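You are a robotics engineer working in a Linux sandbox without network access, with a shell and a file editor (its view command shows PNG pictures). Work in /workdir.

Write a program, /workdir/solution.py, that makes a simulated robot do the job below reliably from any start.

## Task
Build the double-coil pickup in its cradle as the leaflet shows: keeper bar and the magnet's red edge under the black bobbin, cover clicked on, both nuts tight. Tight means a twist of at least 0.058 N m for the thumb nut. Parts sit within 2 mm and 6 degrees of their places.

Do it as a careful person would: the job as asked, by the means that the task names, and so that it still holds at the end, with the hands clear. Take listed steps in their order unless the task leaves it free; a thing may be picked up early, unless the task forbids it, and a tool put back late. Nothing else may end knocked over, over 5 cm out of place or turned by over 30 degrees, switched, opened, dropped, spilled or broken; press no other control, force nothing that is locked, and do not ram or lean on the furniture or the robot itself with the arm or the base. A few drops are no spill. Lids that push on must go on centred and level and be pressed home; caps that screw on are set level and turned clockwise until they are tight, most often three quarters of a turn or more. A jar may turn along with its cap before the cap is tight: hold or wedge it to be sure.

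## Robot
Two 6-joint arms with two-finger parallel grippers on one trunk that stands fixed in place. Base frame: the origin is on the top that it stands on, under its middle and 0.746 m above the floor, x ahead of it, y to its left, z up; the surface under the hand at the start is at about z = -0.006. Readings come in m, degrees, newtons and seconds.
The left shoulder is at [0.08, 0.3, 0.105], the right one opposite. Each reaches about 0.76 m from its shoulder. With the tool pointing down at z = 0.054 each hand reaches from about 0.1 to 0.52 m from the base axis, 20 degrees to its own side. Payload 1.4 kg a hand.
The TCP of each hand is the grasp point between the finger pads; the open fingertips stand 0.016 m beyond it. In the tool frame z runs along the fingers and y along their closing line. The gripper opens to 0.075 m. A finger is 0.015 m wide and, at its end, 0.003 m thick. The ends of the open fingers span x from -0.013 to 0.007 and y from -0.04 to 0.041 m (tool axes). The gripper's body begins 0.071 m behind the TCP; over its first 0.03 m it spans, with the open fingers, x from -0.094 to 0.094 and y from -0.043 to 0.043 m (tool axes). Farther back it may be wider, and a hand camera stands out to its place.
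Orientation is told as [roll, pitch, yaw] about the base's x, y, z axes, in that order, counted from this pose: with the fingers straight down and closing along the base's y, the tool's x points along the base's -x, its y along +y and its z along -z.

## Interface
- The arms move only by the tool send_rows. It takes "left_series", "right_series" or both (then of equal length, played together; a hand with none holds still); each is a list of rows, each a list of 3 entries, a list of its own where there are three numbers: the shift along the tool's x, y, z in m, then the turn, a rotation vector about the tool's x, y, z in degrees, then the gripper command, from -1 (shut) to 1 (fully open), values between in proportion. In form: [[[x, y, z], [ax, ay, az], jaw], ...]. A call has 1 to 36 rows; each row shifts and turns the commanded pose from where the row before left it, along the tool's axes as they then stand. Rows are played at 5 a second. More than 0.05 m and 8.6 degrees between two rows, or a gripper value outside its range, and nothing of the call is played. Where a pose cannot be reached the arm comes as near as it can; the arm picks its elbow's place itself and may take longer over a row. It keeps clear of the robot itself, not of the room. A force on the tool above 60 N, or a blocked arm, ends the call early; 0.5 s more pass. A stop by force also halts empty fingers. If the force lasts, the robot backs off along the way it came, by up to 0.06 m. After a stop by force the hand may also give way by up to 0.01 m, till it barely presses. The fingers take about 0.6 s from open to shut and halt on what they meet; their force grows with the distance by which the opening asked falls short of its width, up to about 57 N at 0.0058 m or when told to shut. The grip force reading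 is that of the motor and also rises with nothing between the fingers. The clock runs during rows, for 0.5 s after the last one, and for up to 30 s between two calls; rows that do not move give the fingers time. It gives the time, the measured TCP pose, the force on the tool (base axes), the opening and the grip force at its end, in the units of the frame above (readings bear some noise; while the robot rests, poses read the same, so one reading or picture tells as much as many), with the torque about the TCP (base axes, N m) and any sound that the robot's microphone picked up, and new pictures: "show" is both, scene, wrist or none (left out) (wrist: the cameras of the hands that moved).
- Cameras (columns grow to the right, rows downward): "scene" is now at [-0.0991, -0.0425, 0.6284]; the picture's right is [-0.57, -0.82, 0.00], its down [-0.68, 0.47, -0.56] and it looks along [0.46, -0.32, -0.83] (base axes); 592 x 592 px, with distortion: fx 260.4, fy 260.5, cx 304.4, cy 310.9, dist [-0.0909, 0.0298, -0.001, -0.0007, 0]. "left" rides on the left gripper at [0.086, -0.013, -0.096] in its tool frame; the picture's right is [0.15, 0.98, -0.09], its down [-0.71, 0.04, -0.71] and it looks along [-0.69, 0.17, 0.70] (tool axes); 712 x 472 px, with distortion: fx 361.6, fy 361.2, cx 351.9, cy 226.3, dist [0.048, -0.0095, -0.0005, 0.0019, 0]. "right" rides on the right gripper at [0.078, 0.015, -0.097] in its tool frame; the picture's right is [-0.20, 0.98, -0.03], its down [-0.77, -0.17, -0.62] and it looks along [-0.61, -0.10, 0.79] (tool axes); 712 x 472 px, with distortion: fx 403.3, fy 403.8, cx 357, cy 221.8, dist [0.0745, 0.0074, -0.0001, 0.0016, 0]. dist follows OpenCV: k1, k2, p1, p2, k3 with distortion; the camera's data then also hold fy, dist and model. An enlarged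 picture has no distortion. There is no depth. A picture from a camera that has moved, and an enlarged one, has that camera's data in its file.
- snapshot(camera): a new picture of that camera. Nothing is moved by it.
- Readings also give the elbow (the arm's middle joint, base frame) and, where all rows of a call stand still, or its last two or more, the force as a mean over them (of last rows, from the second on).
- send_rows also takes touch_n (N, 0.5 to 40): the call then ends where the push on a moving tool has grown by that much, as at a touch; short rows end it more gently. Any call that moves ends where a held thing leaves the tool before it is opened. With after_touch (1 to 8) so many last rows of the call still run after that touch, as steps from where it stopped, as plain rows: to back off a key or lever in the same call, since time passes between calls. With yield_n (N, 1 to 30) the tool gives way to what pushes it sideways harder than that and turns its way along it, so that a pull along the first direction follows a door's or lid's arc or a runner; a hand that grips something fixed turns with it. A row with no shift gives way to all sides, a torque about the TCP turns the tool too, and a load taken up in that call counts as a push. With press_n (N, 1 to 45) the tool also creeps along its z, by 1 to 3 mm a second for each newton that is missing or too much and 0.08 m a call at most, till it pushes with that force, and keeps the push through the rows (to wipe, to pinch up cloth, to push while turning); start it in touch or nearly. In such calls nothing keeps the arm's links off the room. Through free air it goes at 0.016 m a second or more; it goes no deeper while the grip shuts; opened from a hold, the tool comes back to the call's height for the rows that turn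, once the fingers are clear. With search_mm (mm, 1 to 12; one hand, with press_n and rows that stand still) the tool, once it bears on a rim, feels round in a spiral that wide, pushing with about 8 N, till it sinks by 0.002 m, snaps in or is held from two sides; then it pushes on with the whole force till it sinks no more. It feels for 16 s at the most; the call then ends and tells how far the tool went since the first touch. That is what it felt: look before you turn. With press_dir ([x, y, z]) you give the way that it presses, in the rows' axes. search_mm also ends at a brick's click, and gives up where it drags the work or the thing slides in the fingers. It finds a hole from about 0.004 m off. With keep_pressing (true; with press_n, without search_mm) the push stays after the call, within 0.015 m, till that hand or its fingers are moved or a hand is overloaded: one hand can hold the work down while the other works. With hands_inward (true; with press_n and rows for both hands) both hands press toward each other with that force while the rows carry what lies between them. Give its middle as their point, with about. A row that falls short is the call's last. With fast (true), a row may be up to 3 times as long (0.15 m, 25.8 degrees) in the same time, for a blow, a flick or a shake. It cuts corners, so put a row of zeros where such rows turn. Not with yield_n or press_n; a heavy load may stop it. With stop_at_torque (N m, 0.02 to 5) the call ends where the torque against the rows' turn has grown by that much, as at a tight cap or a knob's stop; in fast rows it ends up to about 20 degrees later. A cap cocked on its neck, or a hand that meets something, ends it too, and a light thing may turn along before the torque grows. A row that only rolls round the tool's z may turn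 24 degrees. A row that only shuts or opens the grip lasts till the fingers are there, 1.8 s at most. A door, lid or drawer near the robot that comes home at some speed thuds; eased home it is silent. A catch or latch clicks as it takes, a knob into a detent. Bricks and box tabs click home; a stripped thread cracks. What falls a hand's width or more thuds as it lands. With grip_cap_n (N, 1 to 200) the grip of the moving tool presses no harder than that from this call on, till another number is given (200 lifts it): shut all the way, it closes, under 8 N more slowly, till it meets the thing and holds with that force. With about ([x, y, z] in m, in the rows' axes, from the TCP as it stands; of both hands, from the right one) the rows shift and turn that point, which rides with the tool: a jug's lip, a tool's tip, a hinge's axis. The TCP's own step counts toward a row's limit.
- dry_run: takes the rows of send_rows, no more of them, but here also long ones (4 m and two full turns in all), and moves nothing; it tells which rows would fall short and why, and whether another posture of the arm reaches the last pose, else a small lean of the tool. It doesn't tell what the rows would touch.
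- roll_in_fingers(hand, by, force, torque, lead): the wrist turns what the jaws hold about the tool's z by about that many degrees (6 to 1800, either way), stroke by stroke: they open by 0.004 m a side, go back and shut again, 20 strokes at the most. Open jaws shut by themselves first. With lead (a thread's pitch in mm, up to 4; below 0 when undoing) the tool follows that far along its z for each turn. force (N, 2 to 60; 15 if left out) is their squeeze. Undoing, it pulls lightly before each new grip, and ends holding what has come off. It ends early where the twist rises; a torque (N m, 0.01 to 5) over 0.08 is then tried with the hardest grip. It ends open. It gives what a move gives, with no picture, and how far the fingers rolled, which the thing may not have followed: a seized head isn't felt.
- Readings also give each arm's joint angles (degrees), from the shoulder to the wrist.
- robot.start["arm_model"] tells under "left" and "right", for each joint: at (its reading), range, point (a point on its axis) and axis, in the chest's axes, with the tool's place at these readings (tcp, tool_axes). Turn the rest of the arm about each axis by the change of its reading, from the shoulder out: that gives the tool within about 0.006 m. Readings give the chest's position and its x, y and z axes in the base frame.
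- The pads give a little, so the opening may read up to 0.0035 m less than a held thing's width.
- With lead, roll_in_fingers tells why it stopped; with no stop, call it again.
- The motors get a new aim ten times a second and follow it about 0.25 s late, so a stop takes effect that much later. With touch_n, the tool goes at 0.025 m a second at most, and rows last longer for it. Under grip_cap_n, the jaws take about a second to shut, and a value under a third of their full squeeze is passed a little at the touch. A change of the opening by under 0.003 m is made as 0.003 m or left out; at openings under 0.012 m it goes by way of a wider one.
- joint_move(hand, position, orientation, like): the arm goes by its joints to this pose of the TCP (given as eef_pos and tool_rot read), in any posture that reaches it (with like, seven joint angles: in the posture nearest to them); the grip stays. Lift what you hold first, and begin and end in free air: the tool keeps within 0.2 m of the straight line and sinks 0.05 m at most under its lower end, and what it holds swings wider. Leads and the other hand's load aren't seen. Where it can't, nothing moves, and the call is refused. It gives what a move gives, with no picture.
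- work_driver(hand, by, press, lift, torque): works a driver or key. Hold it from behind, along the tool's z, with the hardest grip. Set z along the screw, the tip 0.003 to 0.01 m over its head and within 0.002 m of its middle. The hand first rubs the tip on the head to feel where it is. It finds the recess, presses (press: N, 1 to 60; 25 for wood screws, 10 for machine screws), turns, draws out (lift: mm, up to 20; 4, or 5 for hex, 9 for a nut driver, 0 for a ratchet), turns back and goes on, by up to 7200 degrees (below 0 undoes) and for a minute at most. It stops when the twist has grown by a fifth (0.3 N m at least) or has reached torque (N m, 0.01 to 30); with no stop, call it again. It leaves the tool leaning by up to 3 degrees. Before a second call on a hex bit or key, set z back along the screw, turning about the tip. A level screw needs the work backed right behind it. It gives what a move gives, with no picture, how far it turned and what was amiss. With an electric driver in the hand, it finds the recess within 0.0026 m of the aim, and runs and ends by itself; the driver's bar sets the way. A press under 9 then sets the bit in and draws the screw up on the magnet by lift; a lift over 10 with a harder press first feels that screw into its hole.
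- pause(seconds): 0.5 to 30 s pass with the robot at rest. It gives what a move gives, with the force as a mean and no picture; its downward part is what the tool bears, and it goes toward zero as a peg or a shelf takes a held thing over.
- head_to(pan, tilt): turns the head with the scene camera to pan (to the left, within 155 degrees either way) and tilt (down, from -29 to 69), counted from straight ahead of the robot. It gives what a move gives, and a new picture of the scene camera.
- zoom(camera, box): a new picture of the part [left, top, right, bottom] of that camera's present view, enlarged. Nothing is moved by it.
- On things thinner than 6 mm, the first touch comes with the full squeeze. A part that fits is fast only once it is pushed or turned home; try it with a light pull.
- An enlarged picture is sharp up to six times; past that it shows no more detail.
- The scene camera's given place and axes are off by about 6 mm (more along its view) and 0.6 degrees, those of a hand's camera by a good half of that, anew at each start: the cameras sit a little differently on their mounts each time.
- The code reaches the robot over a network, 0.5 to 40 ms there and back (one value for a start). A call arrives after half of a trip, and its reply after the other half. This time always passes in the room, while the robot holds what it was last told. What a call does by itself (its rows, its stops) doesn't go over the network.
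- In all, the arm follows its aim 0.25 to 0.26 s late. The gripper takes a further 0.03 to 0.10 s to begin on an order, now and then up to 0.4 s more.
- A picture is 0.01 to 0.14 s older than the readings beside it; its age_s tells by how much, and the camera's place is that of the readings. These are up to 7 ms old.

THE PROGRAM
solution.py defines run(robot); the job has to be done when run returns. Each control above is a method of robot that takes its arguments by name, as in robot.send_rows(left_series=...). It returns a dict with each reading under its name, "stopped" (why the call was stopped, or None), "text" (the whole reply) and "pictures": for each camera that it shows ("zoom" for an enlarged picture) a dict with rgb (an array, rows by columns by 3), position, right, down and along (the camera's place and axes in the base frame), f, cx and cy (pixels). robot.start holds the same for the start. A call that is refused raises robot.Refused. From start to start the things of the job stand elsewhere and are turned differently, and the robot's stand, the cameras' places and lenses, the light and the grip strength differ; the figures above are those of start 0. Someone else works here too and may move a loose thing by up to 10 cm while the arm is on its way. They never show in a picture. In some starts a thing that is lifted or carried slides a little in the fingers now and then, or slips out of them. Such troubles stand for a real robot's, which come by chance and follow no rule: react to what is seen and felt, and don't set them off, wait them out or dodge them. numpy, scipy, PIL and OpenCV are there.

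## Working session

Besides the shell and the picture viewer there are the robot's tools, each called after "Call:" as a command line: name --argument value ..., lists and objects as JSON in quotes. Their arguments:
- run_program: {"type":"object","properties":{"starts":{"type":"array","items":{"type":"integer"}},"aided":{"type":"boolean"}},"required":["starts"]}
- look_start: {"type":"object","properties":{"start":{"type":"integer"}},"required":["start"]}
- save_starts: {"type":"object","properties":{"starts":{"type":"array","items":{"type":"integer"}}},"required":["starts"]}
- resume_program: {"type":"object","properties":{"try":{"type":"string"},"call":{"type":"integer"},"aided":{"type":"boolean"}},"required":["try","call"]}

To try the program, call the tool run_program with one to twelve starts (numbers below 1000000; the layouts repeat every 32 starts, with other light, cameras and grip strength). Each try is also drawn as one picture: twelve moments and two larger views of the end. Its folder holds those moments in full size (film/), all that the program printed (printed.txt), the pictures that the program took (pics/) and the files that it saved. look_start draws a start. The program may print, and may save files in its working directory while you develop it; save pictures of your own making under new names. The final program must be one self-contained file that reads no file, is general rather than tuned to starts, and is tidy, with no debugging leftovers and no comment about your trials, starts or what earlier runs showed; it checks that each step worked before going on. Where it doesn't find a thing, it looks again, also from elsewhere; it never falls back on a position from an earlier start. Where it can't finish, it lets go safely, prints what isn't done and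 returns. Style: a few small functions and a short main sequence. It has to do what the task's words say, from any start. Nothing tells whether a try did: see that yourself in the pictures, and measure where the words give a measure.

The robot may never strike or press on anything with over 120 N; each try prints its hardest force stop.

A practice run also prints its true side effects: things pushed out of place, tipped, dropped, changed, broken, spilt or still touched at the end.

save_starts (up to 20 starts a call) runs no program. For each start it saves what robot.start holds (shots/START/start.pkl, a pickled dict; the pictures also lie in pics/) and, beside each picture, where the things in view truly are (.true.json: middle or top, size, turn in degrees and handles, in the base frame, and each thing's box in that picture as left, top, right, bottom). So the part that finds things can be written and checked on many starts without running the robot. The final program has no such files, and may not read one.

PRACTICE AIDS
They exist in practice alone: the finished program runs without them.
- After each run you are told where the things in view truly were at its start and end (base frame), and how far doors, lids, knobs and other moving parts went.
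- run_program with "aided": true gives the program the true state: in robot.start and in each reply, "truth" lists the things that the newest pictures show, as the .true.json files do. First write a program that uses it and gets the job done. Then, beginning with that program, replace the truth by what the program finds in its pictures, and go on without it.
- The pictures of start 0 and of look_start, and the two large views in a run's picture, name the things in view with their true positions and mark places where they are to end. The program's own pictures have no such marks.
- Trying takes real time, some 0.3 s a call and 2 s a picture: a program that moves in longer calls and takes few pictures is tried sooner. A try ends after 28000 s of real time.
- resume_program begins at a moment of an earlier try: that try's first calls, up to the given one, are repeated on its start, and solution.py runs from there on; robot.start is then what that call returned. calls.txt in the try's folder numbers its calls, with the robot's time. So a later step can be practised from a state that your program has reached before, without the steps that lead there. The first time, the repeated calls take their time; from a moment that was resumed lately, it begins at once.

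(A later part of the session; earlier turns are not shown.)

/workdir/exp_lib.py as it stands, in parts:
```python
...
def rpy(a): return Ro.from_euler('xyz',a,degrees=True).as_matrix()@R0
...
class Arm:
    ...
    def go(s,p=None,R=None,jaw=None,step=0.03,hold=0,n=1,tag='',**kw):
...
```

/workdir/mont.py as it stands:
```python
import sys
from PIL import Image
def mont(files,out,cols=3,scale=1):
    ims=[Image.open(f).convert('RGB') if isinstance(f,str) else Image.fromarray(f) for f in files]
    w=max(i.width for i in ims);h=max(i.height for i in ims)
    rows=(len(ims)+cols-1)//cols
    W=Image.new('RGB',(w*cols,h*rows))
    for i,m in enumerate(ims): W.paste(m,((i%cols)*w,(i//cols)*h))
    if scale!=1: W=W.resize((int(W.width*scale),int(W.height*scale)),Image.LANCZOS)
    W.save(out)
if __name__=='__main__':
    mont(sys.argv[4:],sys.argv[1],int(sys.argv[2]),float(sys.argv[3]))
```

View /workdir/tmp/a.png

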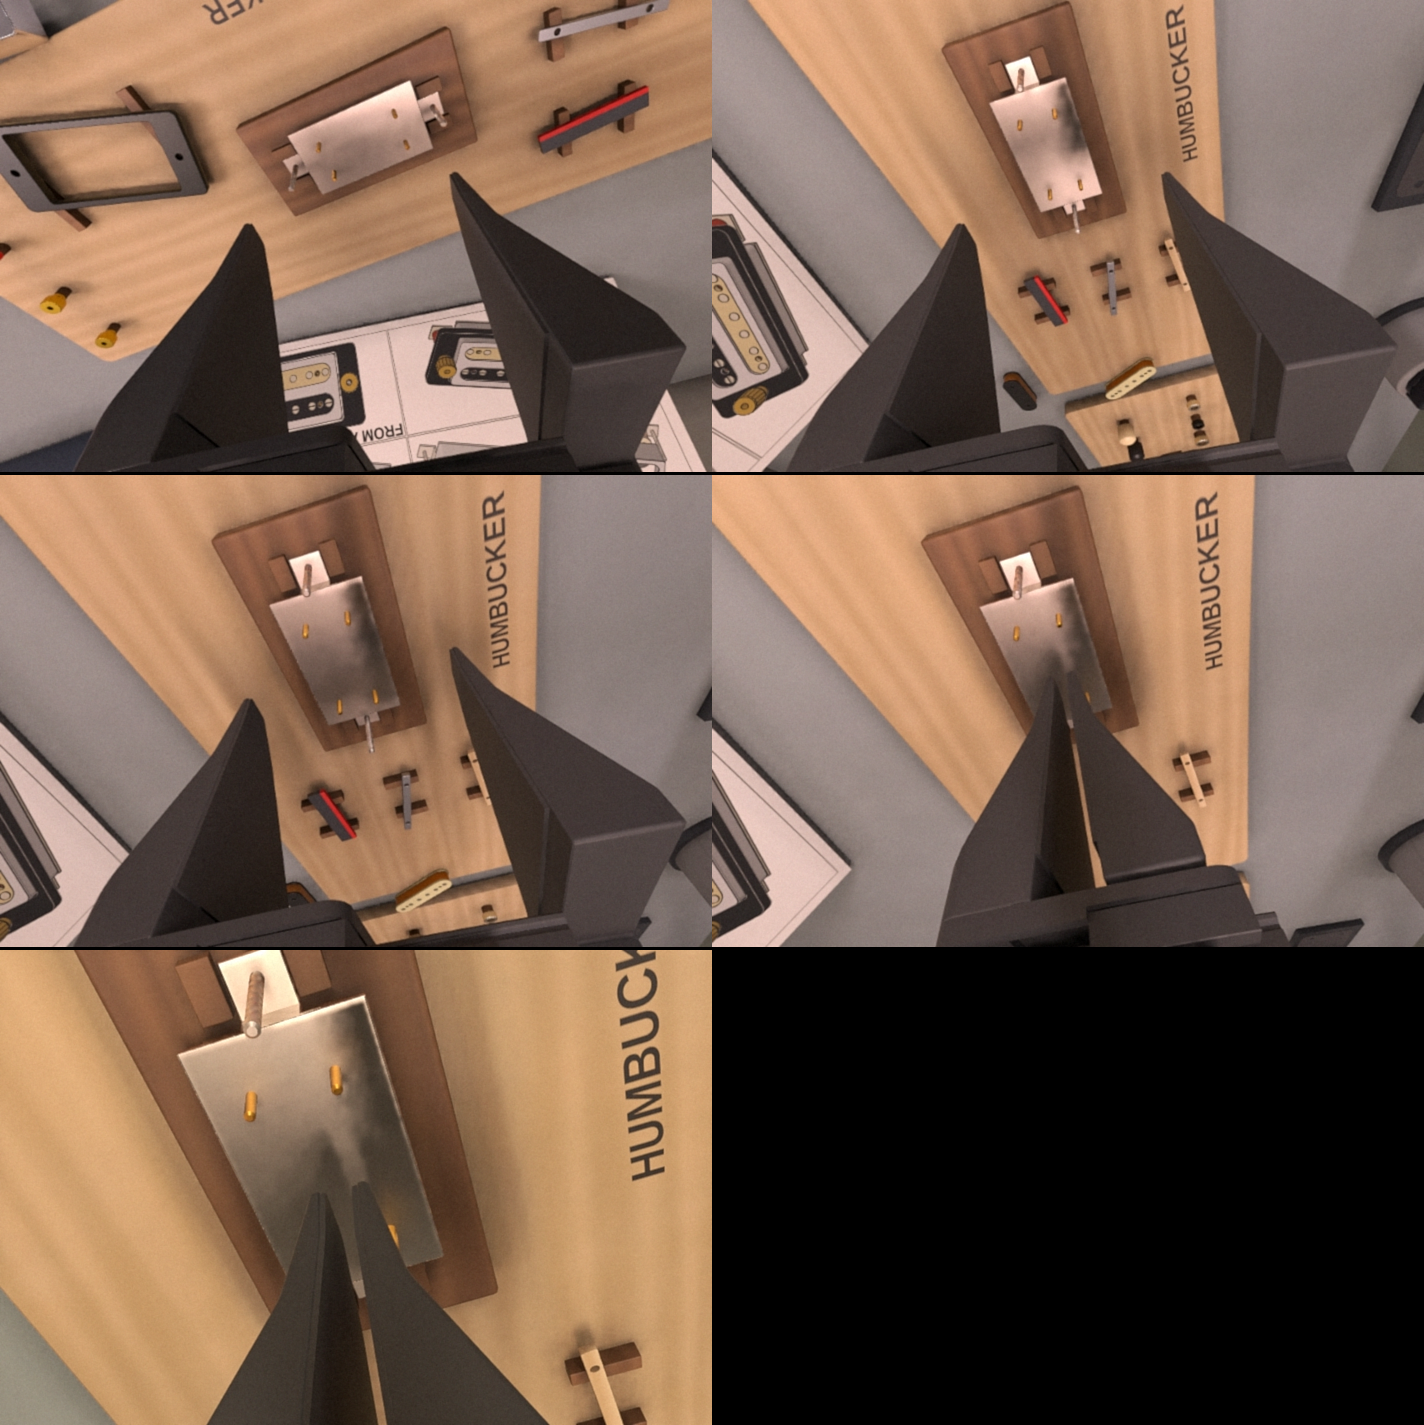

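View /workdir/runs/004_start3/film.png

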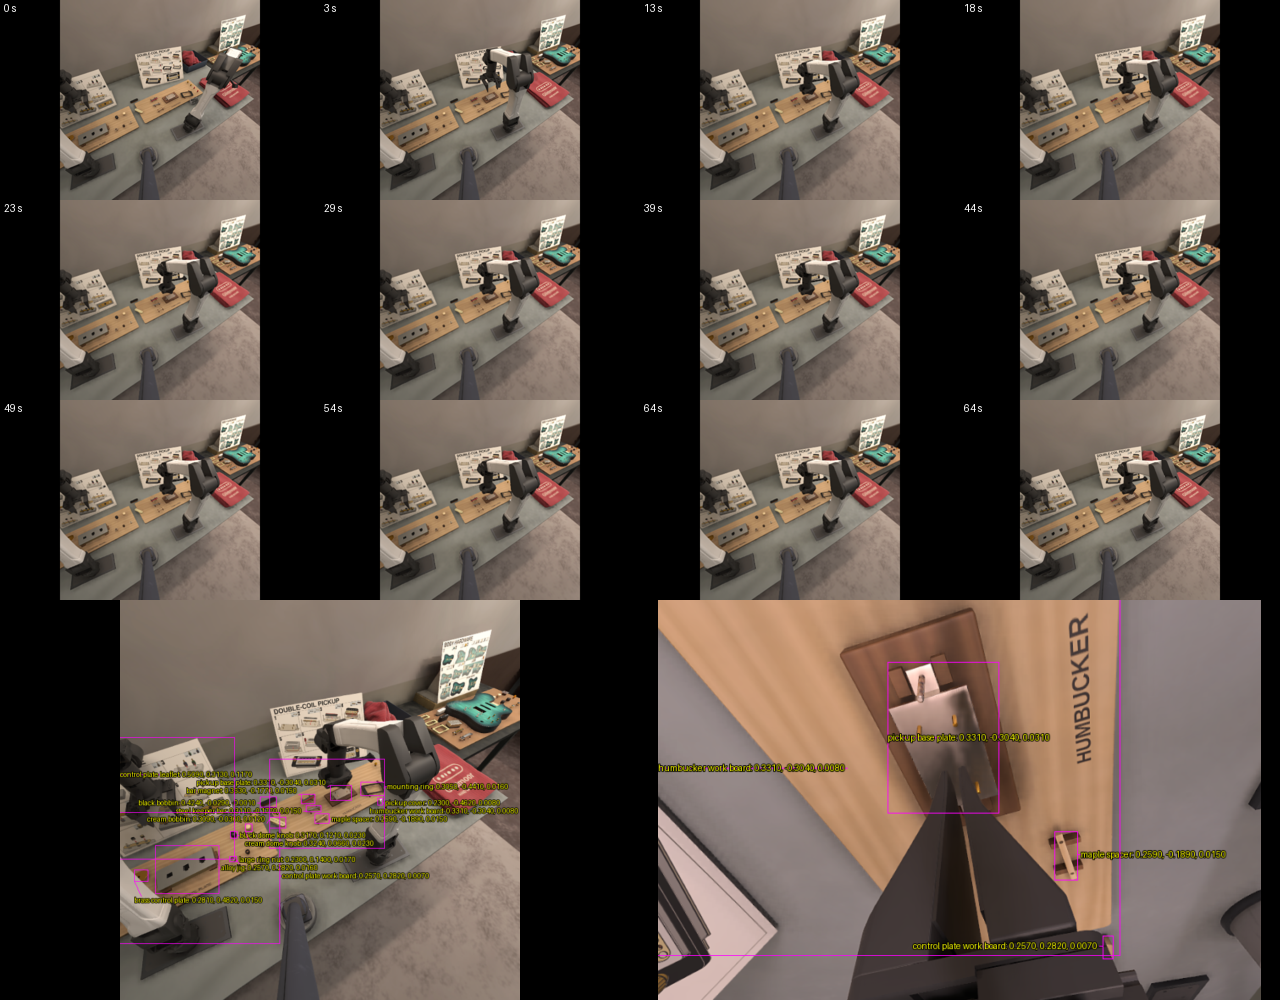

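```bash
cd /workdir
cat > e.py <<'EOF'
def run(robot):
    a=Arm(robot,'right'); T={}
    def note(d):
        for t in d.get('truth',[]): T.setdefault(t['name'],{})[tuple(t['centre'])]=t
    P=[]
    def keep(d,tag):
        note(d)
        for c,p in d['pictures'].items(): P.append(dict(tag=tag,cam=c,pic=p,p=a.p,R=a.R,q=a.q,w=a.d['right_gripper_width']))
    def zoom_at(pt,z,tag):
        p=[x for x in P if x['cam']=='right'][-1]['pic']
        v=np.array(pt)-p['position'];u=p['cx']+p['f']*(v@p['right'])/(v@p['along']);w=p['cy']+p['f']*(v@p['down'])/(v@p['along'])
        hw,hh=356/z,236/z;u=np.clip(u,hw,712-hw);w=np.clip(w,hh,472-hh)
        keep(robot.zoom(camera='right',box=[int(u-hw),int(w-hh),int(u+hw),int(w+hh)]),tag)
    note(robot.start)
    t0=time.time()
    a.go([0.3,-0.4,0.12],rpy([0,0,-10]))
    keep(a.go([0.33,-0.25,0.14],rpy([0,0,0]),show='both'),'first')
    b=list(T['pickup base plate'].values())[0];c=np.array(b['centre']);y0=b['yaw']+90
    for yaw,dz,r,p in [(0,.04,0,0),(45,.04,0,0),(90,.04,0,0),(90,.1,0,0),(90,.05,15,0),(90,.05,0,-15),(45,.06,-15,10),(0,.06,0,25),(0,.05,0,-25),(-45,.04,0,0),(-80,.04,0,0),(-80,.09,10,-10),(0,.04,0,0)]:
        keep(a.go(c+[0,0,dz],Ro.from_euler('xy',[r,p],degrees=True).as_matrix()@rpy([0,0,y0+yaw]),hold=2,show='wrist'),'cradle')
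        zoom_at(c,1.7,'cradle')
    for n in ['maple spacer','steel keeper bar','bar magnet','cream bobbin','black bobbin','mounting ring','pickup cover','height sleeve','thumb nut']:
        t=list(T[n].values())[0];c=np.array(t['centre'])
        if np.hypot(c[0]-.06,c[1]+.3)>.47: continue
        az=np.degrees(np.arctan2(c[1]+.3,c[0]-.06))
        a.go(a.cp+[0,0,.04]);a.go(c+[0,0,.08],rpy([0,0,az]))
        for yaw in (-70,0,70):
            keep(a.go(c+[0,0,.05],rpy([0,0,az+yaw]),hold=2,show='wrist'),n)
            zoom_at(c,2 if 'ring' in n else 2.6,n)
    for j in (0.5,0,-0.5,-0.85,-1):
        keep(a.go(jaw=j,hold=4,show='wrist'),'jaw')
    pickle.dump(dict(P=P,T=T,model=robot.start['arm_model']),open('data.pkl','wb'))
    print('\n'*3,' '*1500,time.time()-t0,len(P))
EOF
cat exp_lib.py e.py > solution.py
```

```text
(no output)
```

Call:
run_program --starts '[3,9]' --aided true

```text
start 3: the program ran to its end; ended at 143 s after 105 calls; force stops 0; side effects: none; picture: runs/006_start3/film.png
truly, at the start (base frame, m): maple spacer middle [0.259, -0.189, 0.015], turned -76.0 degrees; steel keeper bar middle [0.311, -0.177, 0.015], turned 86.0 degrees; bar magnet middle [0.363, -0.177, 0.015], turned 101.0 degrees; black bobbin middle [0.424, -0.029, -0.001], turned 97.0 degrees; cream bobbin middle [0.309, -0.036, 0.012], turned 40.0 degrees; mounting ring middle [0.305, -0.441, 0.016], turned -101.0 degrees; pickup cover middle [0.23, -0.462, 0.008], turned 91.0 degrees; control plate leaflet middle [0.509, 0.313, 0.117], turned -83.0 degrees; alloy jig middle [0.257, 0.282, 0.016], turned -83.0 degrees; control plate work board middle [0.257, 0.282, 0.007], turned -83.0 degrees; folded red t-shirt middle [0.254, -0.781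, 0.023], turned -82.0 degrees; folded red t-shirt middle [0.27, -0.774, 0.002], turned -84.0 degrees; black dome knob middle [0.317, 0.121, 0.023], turned -83.0 degrees; brass control plate middle [0.281, 0.482, 0.015], turned -83.0 degrees; large ring nut middle [0.23, 0.14, 0.017], turned -83.0 degrees; cream dome knob middle [0.324, 0.066, 0.023], turned -83.0 degrees
truly, at the end (base frame, m): maple spacer middle [0.259, -0.189, 0.015], turned -76.0 degrees; steel keeper bar middle [0.311, -0.177, 0.015], turned 86.0 degrees; bar magnet middle [0.363, -0.177, 0.015], turned 101.0 degrees; black bobbin middle [0.424, -0.029, -0.001], turned 97.0 degrees; cream bobbin middle [0.309, -0.036, 0.012], turned 40.0 degrees; mounting ring middle [0.305, -0.441, 0.016], turned -101.0 degrees; thumb nut middle [0.381, -0.532, 0.018], turned -99.0 degrees; thumb nut middle [0.424, -0.526, 0.018], turned 27.0 degrees; control plate leaflet middle [0.509, 0.313, 0.117], turned -83.0 degrees; alloy jig middle [0.257, 0.282, 0.016], turned -83.0 degrees; control plate work board middle [0.257, 0.282, 0.007], turned -83.0 degrees; black dome knob middle [0.317, 0.121, 0.023], turned -83.0 degrees; double-coil pickup leaflet middle [0.599, -0.34, 0.117], turned -94.0 degrees; pickup base plate middle [0.331, -0.304, 0.031], turned -83.0 degrees; humbucker work board middle [0.331, -0.304, 0.008], turned -83.0 degrees; brass control plate middle [0.281, 0.482, 0.015], turned -83.0 degrees
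2.4, 1.2] 
 t 131.6 cmd [ 381. -532.   68.] err [60.  23.3  7.2] [-0.7 -3.4 40.9] q [-26.4  45.8   0.   51.5  79.9  88.  -31.4] F [3.1, -1.4, 1.1] 
 t 134.4 cmd [ 381. -532.   68.] err [60.4 23.8  8.5] [-0.8 -3.3 40.6] q [-23.5  32.6   0.   73.6  71.   88.3 -98.3] F [3.0, -1.7, 0.4] 
 t 136.2 cmd [ 381. -532.   68.] err [59.9 23.8  8.6] [-0.9 -3.4 40.9] q [-23.6  32.3   0.   73.9  70.8  88.3 -98.6] F [1.2, -1.7, -0.1] 
 t 137.9 cmd [ 381. -532.   68.] err [60.4 23.8  8.7] [-0.9 -3.5 41.1] q [-23.5  32.3   0.   73.9  70.7  88.3 -98.7] F [3.1, -0.5, 0.6] 
 t 139.6 cmd [ 381. -532.   68.] err [60.  23.6  8.8] [-1.  -3.5 41. ] q [-23.6  32.1   0.   74.2  70.5  88.3 -98.7] F [2.1, -1.7, 0.8] 
 t 141.4 cmd [ 381. -532.   68.] err [59.9 23.7  9.9] [-0.9 -3.5 41. ] q [-23.6  32.2   0.   73.8  71.   88.3 -98.7] F [-2.3, 1.0, -1.1] 
 t 143.1 cmd [ 381. -532.   68.] err [60.2 23.6  8.4] [-1.1 -3.6 41. ] q [-23.6  32.2   0.   74.2  70.4  88.3 -98.7] F [2.2, -1.2, -0.1] 



                                                                                                                                                                                                                                                                                                                                                                                                                                                                                                                                                                                                                                                                                                                                                                                                                                                                                                                                                                                                                                                                                                                                                                                                                                                                                                                                                                                                                                                                                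                                                                              125.52368688583374 87

start 9: the program ran to its end; ended at 145 s after 105 calls; force stops 0; side effects: none; picture: runs/006_start9/film.png
truly, at the start (base frame, m): maple spacer middle [0.221, -0.193, 0.02], turned 83.0 degrees; steel keeper bar middle [0.278, -0.201, 0.02], turned 89.0 degrees; bar magnet middle [0.331, -0.213, 0.02], turned -114.0 degrees; black bobbin middle [0.223, -0.086, 0.017], turned 76.0 degrees; cream bobbin middle [0.342, -0.052, 0.017], turned 81.0 degrees; mounting ring middle [0.191, -0.471, 0.021], turned -114.0 degrees; pickup cover middle [0.375, -0.359, 0.013], turned -99.0 degrees; alloy jig middle [0.355, 0.25, 0.021], turned -99.0 degrees; control plate work board middle [0.355, 0.25, 0.011], turned -99.0 degrees; green tone pot middle [0.323, 0.405, 0.034], turned -99.0 degrees; pickup base plate middle [0.261, -0.332, 0.036], turned -99.0 degrees; humbucker work board middle [0.261, -0.332, 0.012], turned -99.0 degrees; brass control plate middle [0.44, 0.448, 0.02], turned -99.0 degrees; double-coil pickup leaflet middle [0.51, -0.453, 0.12], turned -97.0 degrees; blue volume pot middle [0.332, 0.459, 0.034], turned -99.0 degrees; control plate leaflet middle [0.605, 0.21, 0.12], turned -99.0 degrees
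truly, at the end (base frame, m): maple spacer middle [0.221, -0.193, 0.02], turned 83.0 degrees; steel keeper bar middle [0.278, -0.201, 0.02], turned 89.0 degrees; bar magnet middle [0.331, -0.213, 0.02], turned -114.0 degrees; black bobbin middle [0.223, -0.086, 0.017], turned 76.0 degrees; cream bobbin middle [0.342, -0.052, 0.017], turned 81.0 degrees; mounting ring middle [0.191, -0.471, 0.021], turned -114.0 degrees; pickup cover middle [0.375, -0.359, 0.013], turned -99.0 degrees; thumb nut middle [0.245, -0.579, 0.023], turned -145.0 degrees; thumb nut middle [0.289, -0.586, 0.023], turned -116.0 degrees; alloy jig middle [0.355, 0.25, 0.021], turned -99.0 degrees; control plate work board middle [0.355, 0.25, 0.011], turned -99.0 degrees; green tone pot middle [0.323, 0.405, 0.034], turned -99.0 degrees; brass control plate middle [0.44, 0.448, 0.02], turned -99.0 degrees; blue volume pot middle [0.332, 0.459, 0.034], turned -99.0 degrees; control plate leaflet middle [0.605, 0.21, 0.12], turned -99.0 degrees; large ring nut middle [0.285, 0.113, 0.022], turned -99.0 degrees
.1, 1.6] 
 t 133.4 cmd [ 289. -586.   73.] err [-0.3 -1.2  1.7] [-0.1 -0.1 -0.4] q [-51.5  31.7   0.   75.4  72.8  90.    0.2] F [-2.1, 1.5, -0.9] 
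 t 136.1 cmd [ 289. -586.   73.] err [-0.8 -1.4 -0.2] [ 0.2  0.1 -0.6] q [-45.4  25.8   0.   84.7  69.7  89.9 -63.6] F [3.0, -2.5, 0.5] 
 t 137.9 cmd [ 289. -586.   73.] err [-1.2 -1.  -0.1] [ 0.3  0.2 -0.6] q [-45.4  25.8   0.   84.7  69.9  90.  -63.6] F [-1.6, 0.7, -0.9] 
 t 139.6 cmd [ 289. -586.   73.] err [-0.7 -1.4 -0.2] [ 0.2  0.1 -0.6] q [-45.4  25.8   0.   84.8  69.6  89.9 -63.6] F [1.1, -2.0, 0.0] 
 t 141.3 cmd [ 289. -586.   73.] err [-1.1 -1.1 -0.1] [ 0.3  0.2 -0.6] q [-45.4  25.8   0.   84.7  69.8  90.  -63.6] F [-0.7, -0.1, 0.2] 
 t 143.1 cmd [ 289. -586.   73.] err [-0.7 -1.5 -0.3] [ 0.1  0.  -0.6] q [-45.4  25.8   0.   84.8  69.5  89.9 -63.6] F [1.3, -1.2, 0.7] 
 t 144.6 cmd [ 289. -586.   73.] err [-0.9 -1.3 -0.3] [ 0.2  0.2 -0.6] q [-45.4  25.8   0.   84.8  69.6  90.  -63.6] F [-0.4, 1.1, -0.1] 



                                                                                                                                                                                                                                                                                                                                                                                                                                                                                                                                                                                                                                                                                                                                                                                                                                                                                                                                                                                                                                                                                                                                                                                                                                                                                                                                                                                                                                                                                                                                                              127.27165126800537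 87
```

```bash
cd /workdir && python3 -c "
import pickle,numpy as np
L=pickle.load(open('runs/006_start3/log.pkl','rb'))
for i,l in enumerate(L):
    e=np.array(l['d']['right_eef_pos'])-l['cp']
    if np.linalg.norm(e)>0.006:
        print(i,L[i-1]['cp'],L[i-1]['d']['right_joint angles'],l['cp']);print(l['d']['stopped']);print(l['d']['text'][:900]);break
D=pickle.load(open('runs/006_start9/data.pkl','rb'))
from mont import mont
Z=[p for p in D['P'] if p['cam']=='zoom']
mont([Z[i]['pic']['rgb'] for i in (0,1,2,7,8,10)],'tmp/a.png',2)
mont([Z[i]['pic']['rgb'] for i in (14,17,20,23,26,29,32,35,38)],'tmp/b.png',3,0.9)
"
```

```text
Traceback (most recent call last):
  File "<string>", line 3, in <module>
    L=pickle.load(open('runs/006_start3/log.pkl','rb'))
                  ~~~~^^^^^^^^^^^^^^^^^^^^^^^^^^^^^^^^
FileNotFoundError: [Errno 2] No such file or directory: 'runs/006_start3/log.pkl'
```

View /workdir/tmp/a.png

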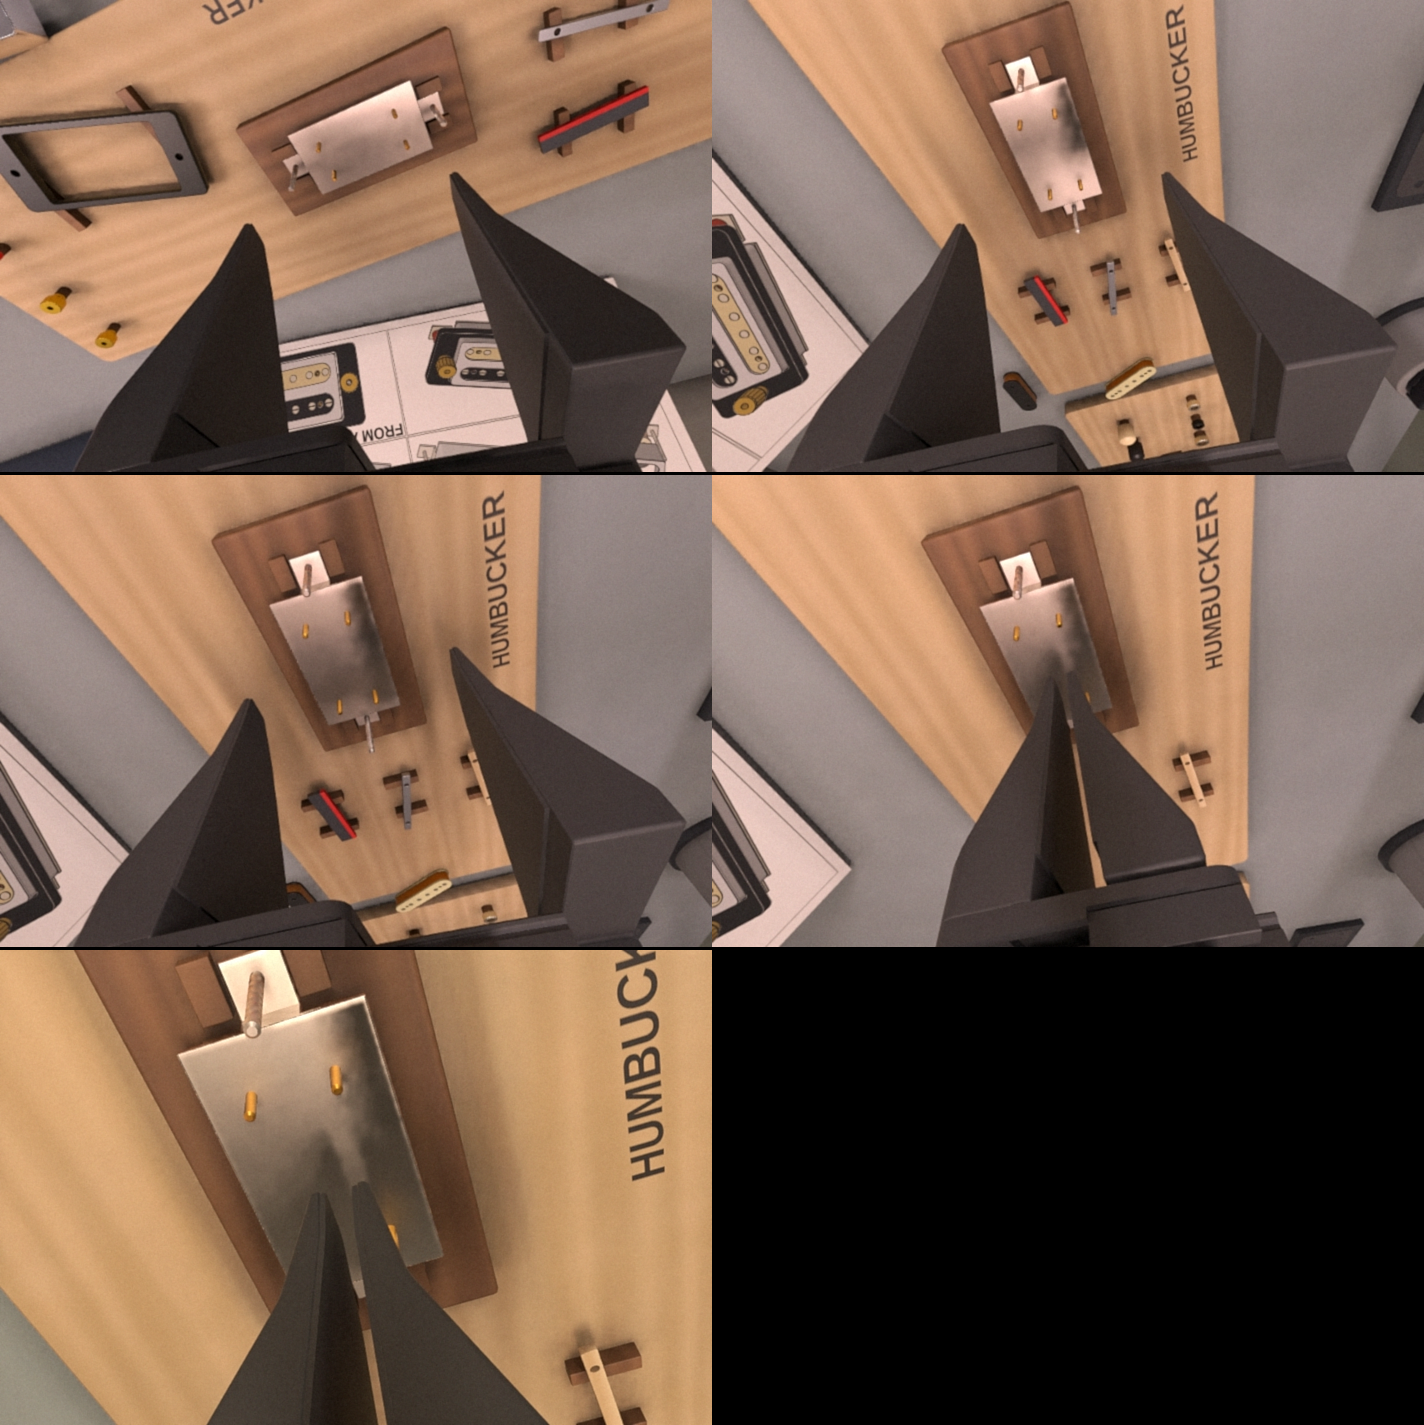

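View /workdir/tmp/b.png

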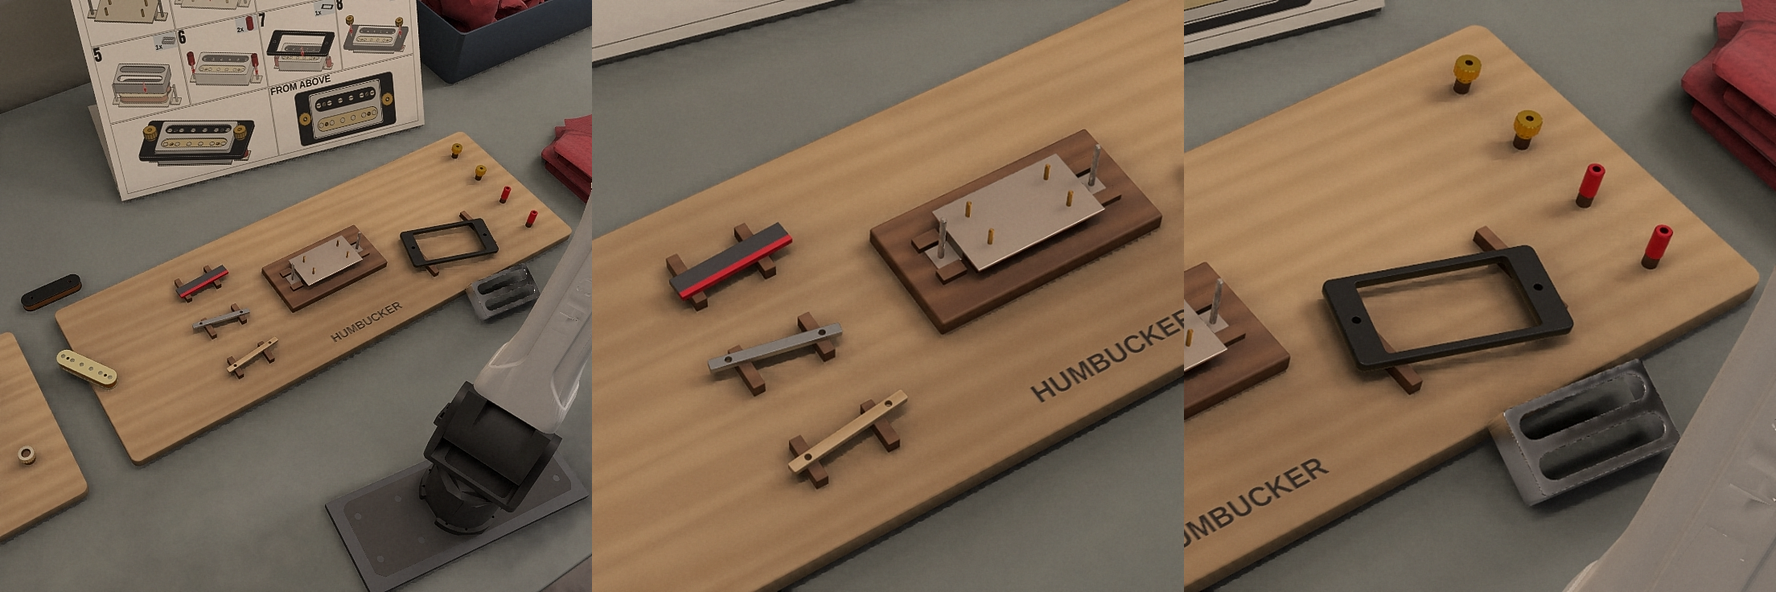

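```bash
cd /workdir && sed -n '6,14p' runs/006_start3/printed.txt | sed 's/  */ /g' | cut -c1-250; python3 -c "
import pickle,numpy as np
D=pickle.load(open('runs/006_start9/data.pkl','rb'))
from mont import mont
Z=[p for p in D['P'] if p['cam']=='zoom']
mont([Z[i]['pic']['rgb'] for i in (0,1,8,10)],'tmp/a.png',2)
mont([Z[i]['pic']['rgb'][40:432,80:632] for i in (14,17,20,23,26,29,32,35,38)],'tmp/b.png',3,0.9)
"
```

```text
 t 11.3 cmd [ 331. -304. 131.] err [-1.2 0.4 -2.7] [-0. 0.4 -0.3] q [ 8.6 -0.7 0. 104.5 76.5 90. -88.1] F [-0.3, -1.1, -1.5] 
 t 12.7 cmd [ 331. -304. 81.] err [-0.3 0.3 2.2] [-0.3 -0.2 -0.2] q [ -0.8 -1. 0. 113.8 67.1 75.2 -97.6] F [1.2, 0.5, 1.1] 
 t 14.3 cmd [ 331. -304. 81.] err [0.3 0. 0.2] [0.1 0.4 0.2] q [ 10. -12.8 0. 128. 50.4 92.4 -87.6] F [2.4, -0.5, 1.5] 
 t 16.6 cmd [ 331. -304. 91.] err [ 0.2 1.4 -0.4] [ 0.3 -0.2 0.4] q [ 12.8 17.7 0. 97.2 77.9 102.3 -39.4] F [-2.2, -1.5, -0.7] 
 t 18.0 cmd [ 331. -304. 91.] err [-0.5 -0.3 -0.9] [-0.3 -3.8 19.7] q [ 5.8 27.5 0. 85.6 87.5 95.9 -19.6] F [-3.9, -0.7, -0.7] 
 t 20.4 cmd [ 331. -304. 81.] err [ 0.1 -0.5 -1.2] [-0.2 -3.3 19.2] q [ -2.6 -15.4 0. 129.8 38.9 80.5 -26.7] F [2.4, 0.6, 0.1] 
 t 22.7 cmd [ 331. -304. 71.] err [ 0.1 1.2 -1.2] [-0.2 -3.9 19.3] q [ -3.5 6.8 0. 109.6 59.8 89.3 15.2] F [-2.8, -0.5, -0.9] 
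 t 24.7 cmd [ 331. -304. 71.] err [ 0.7 -0.7 -2.9] [-0.2 -3.2 19.5] q [ -8.1 4.8 0. 112.5 59.6 89.2 45.4] F [2.7, 0.8, 0.8] 
 t 26.1 cmd [ 331. -304. 121.] err [-4.1 -0.6 -4. ] [-0.5 -3. 19.1] q [-15.8 0. 0. 108.7 65.9 75.3 37.6] F [-0.5, 1.4, -2.0] 
```

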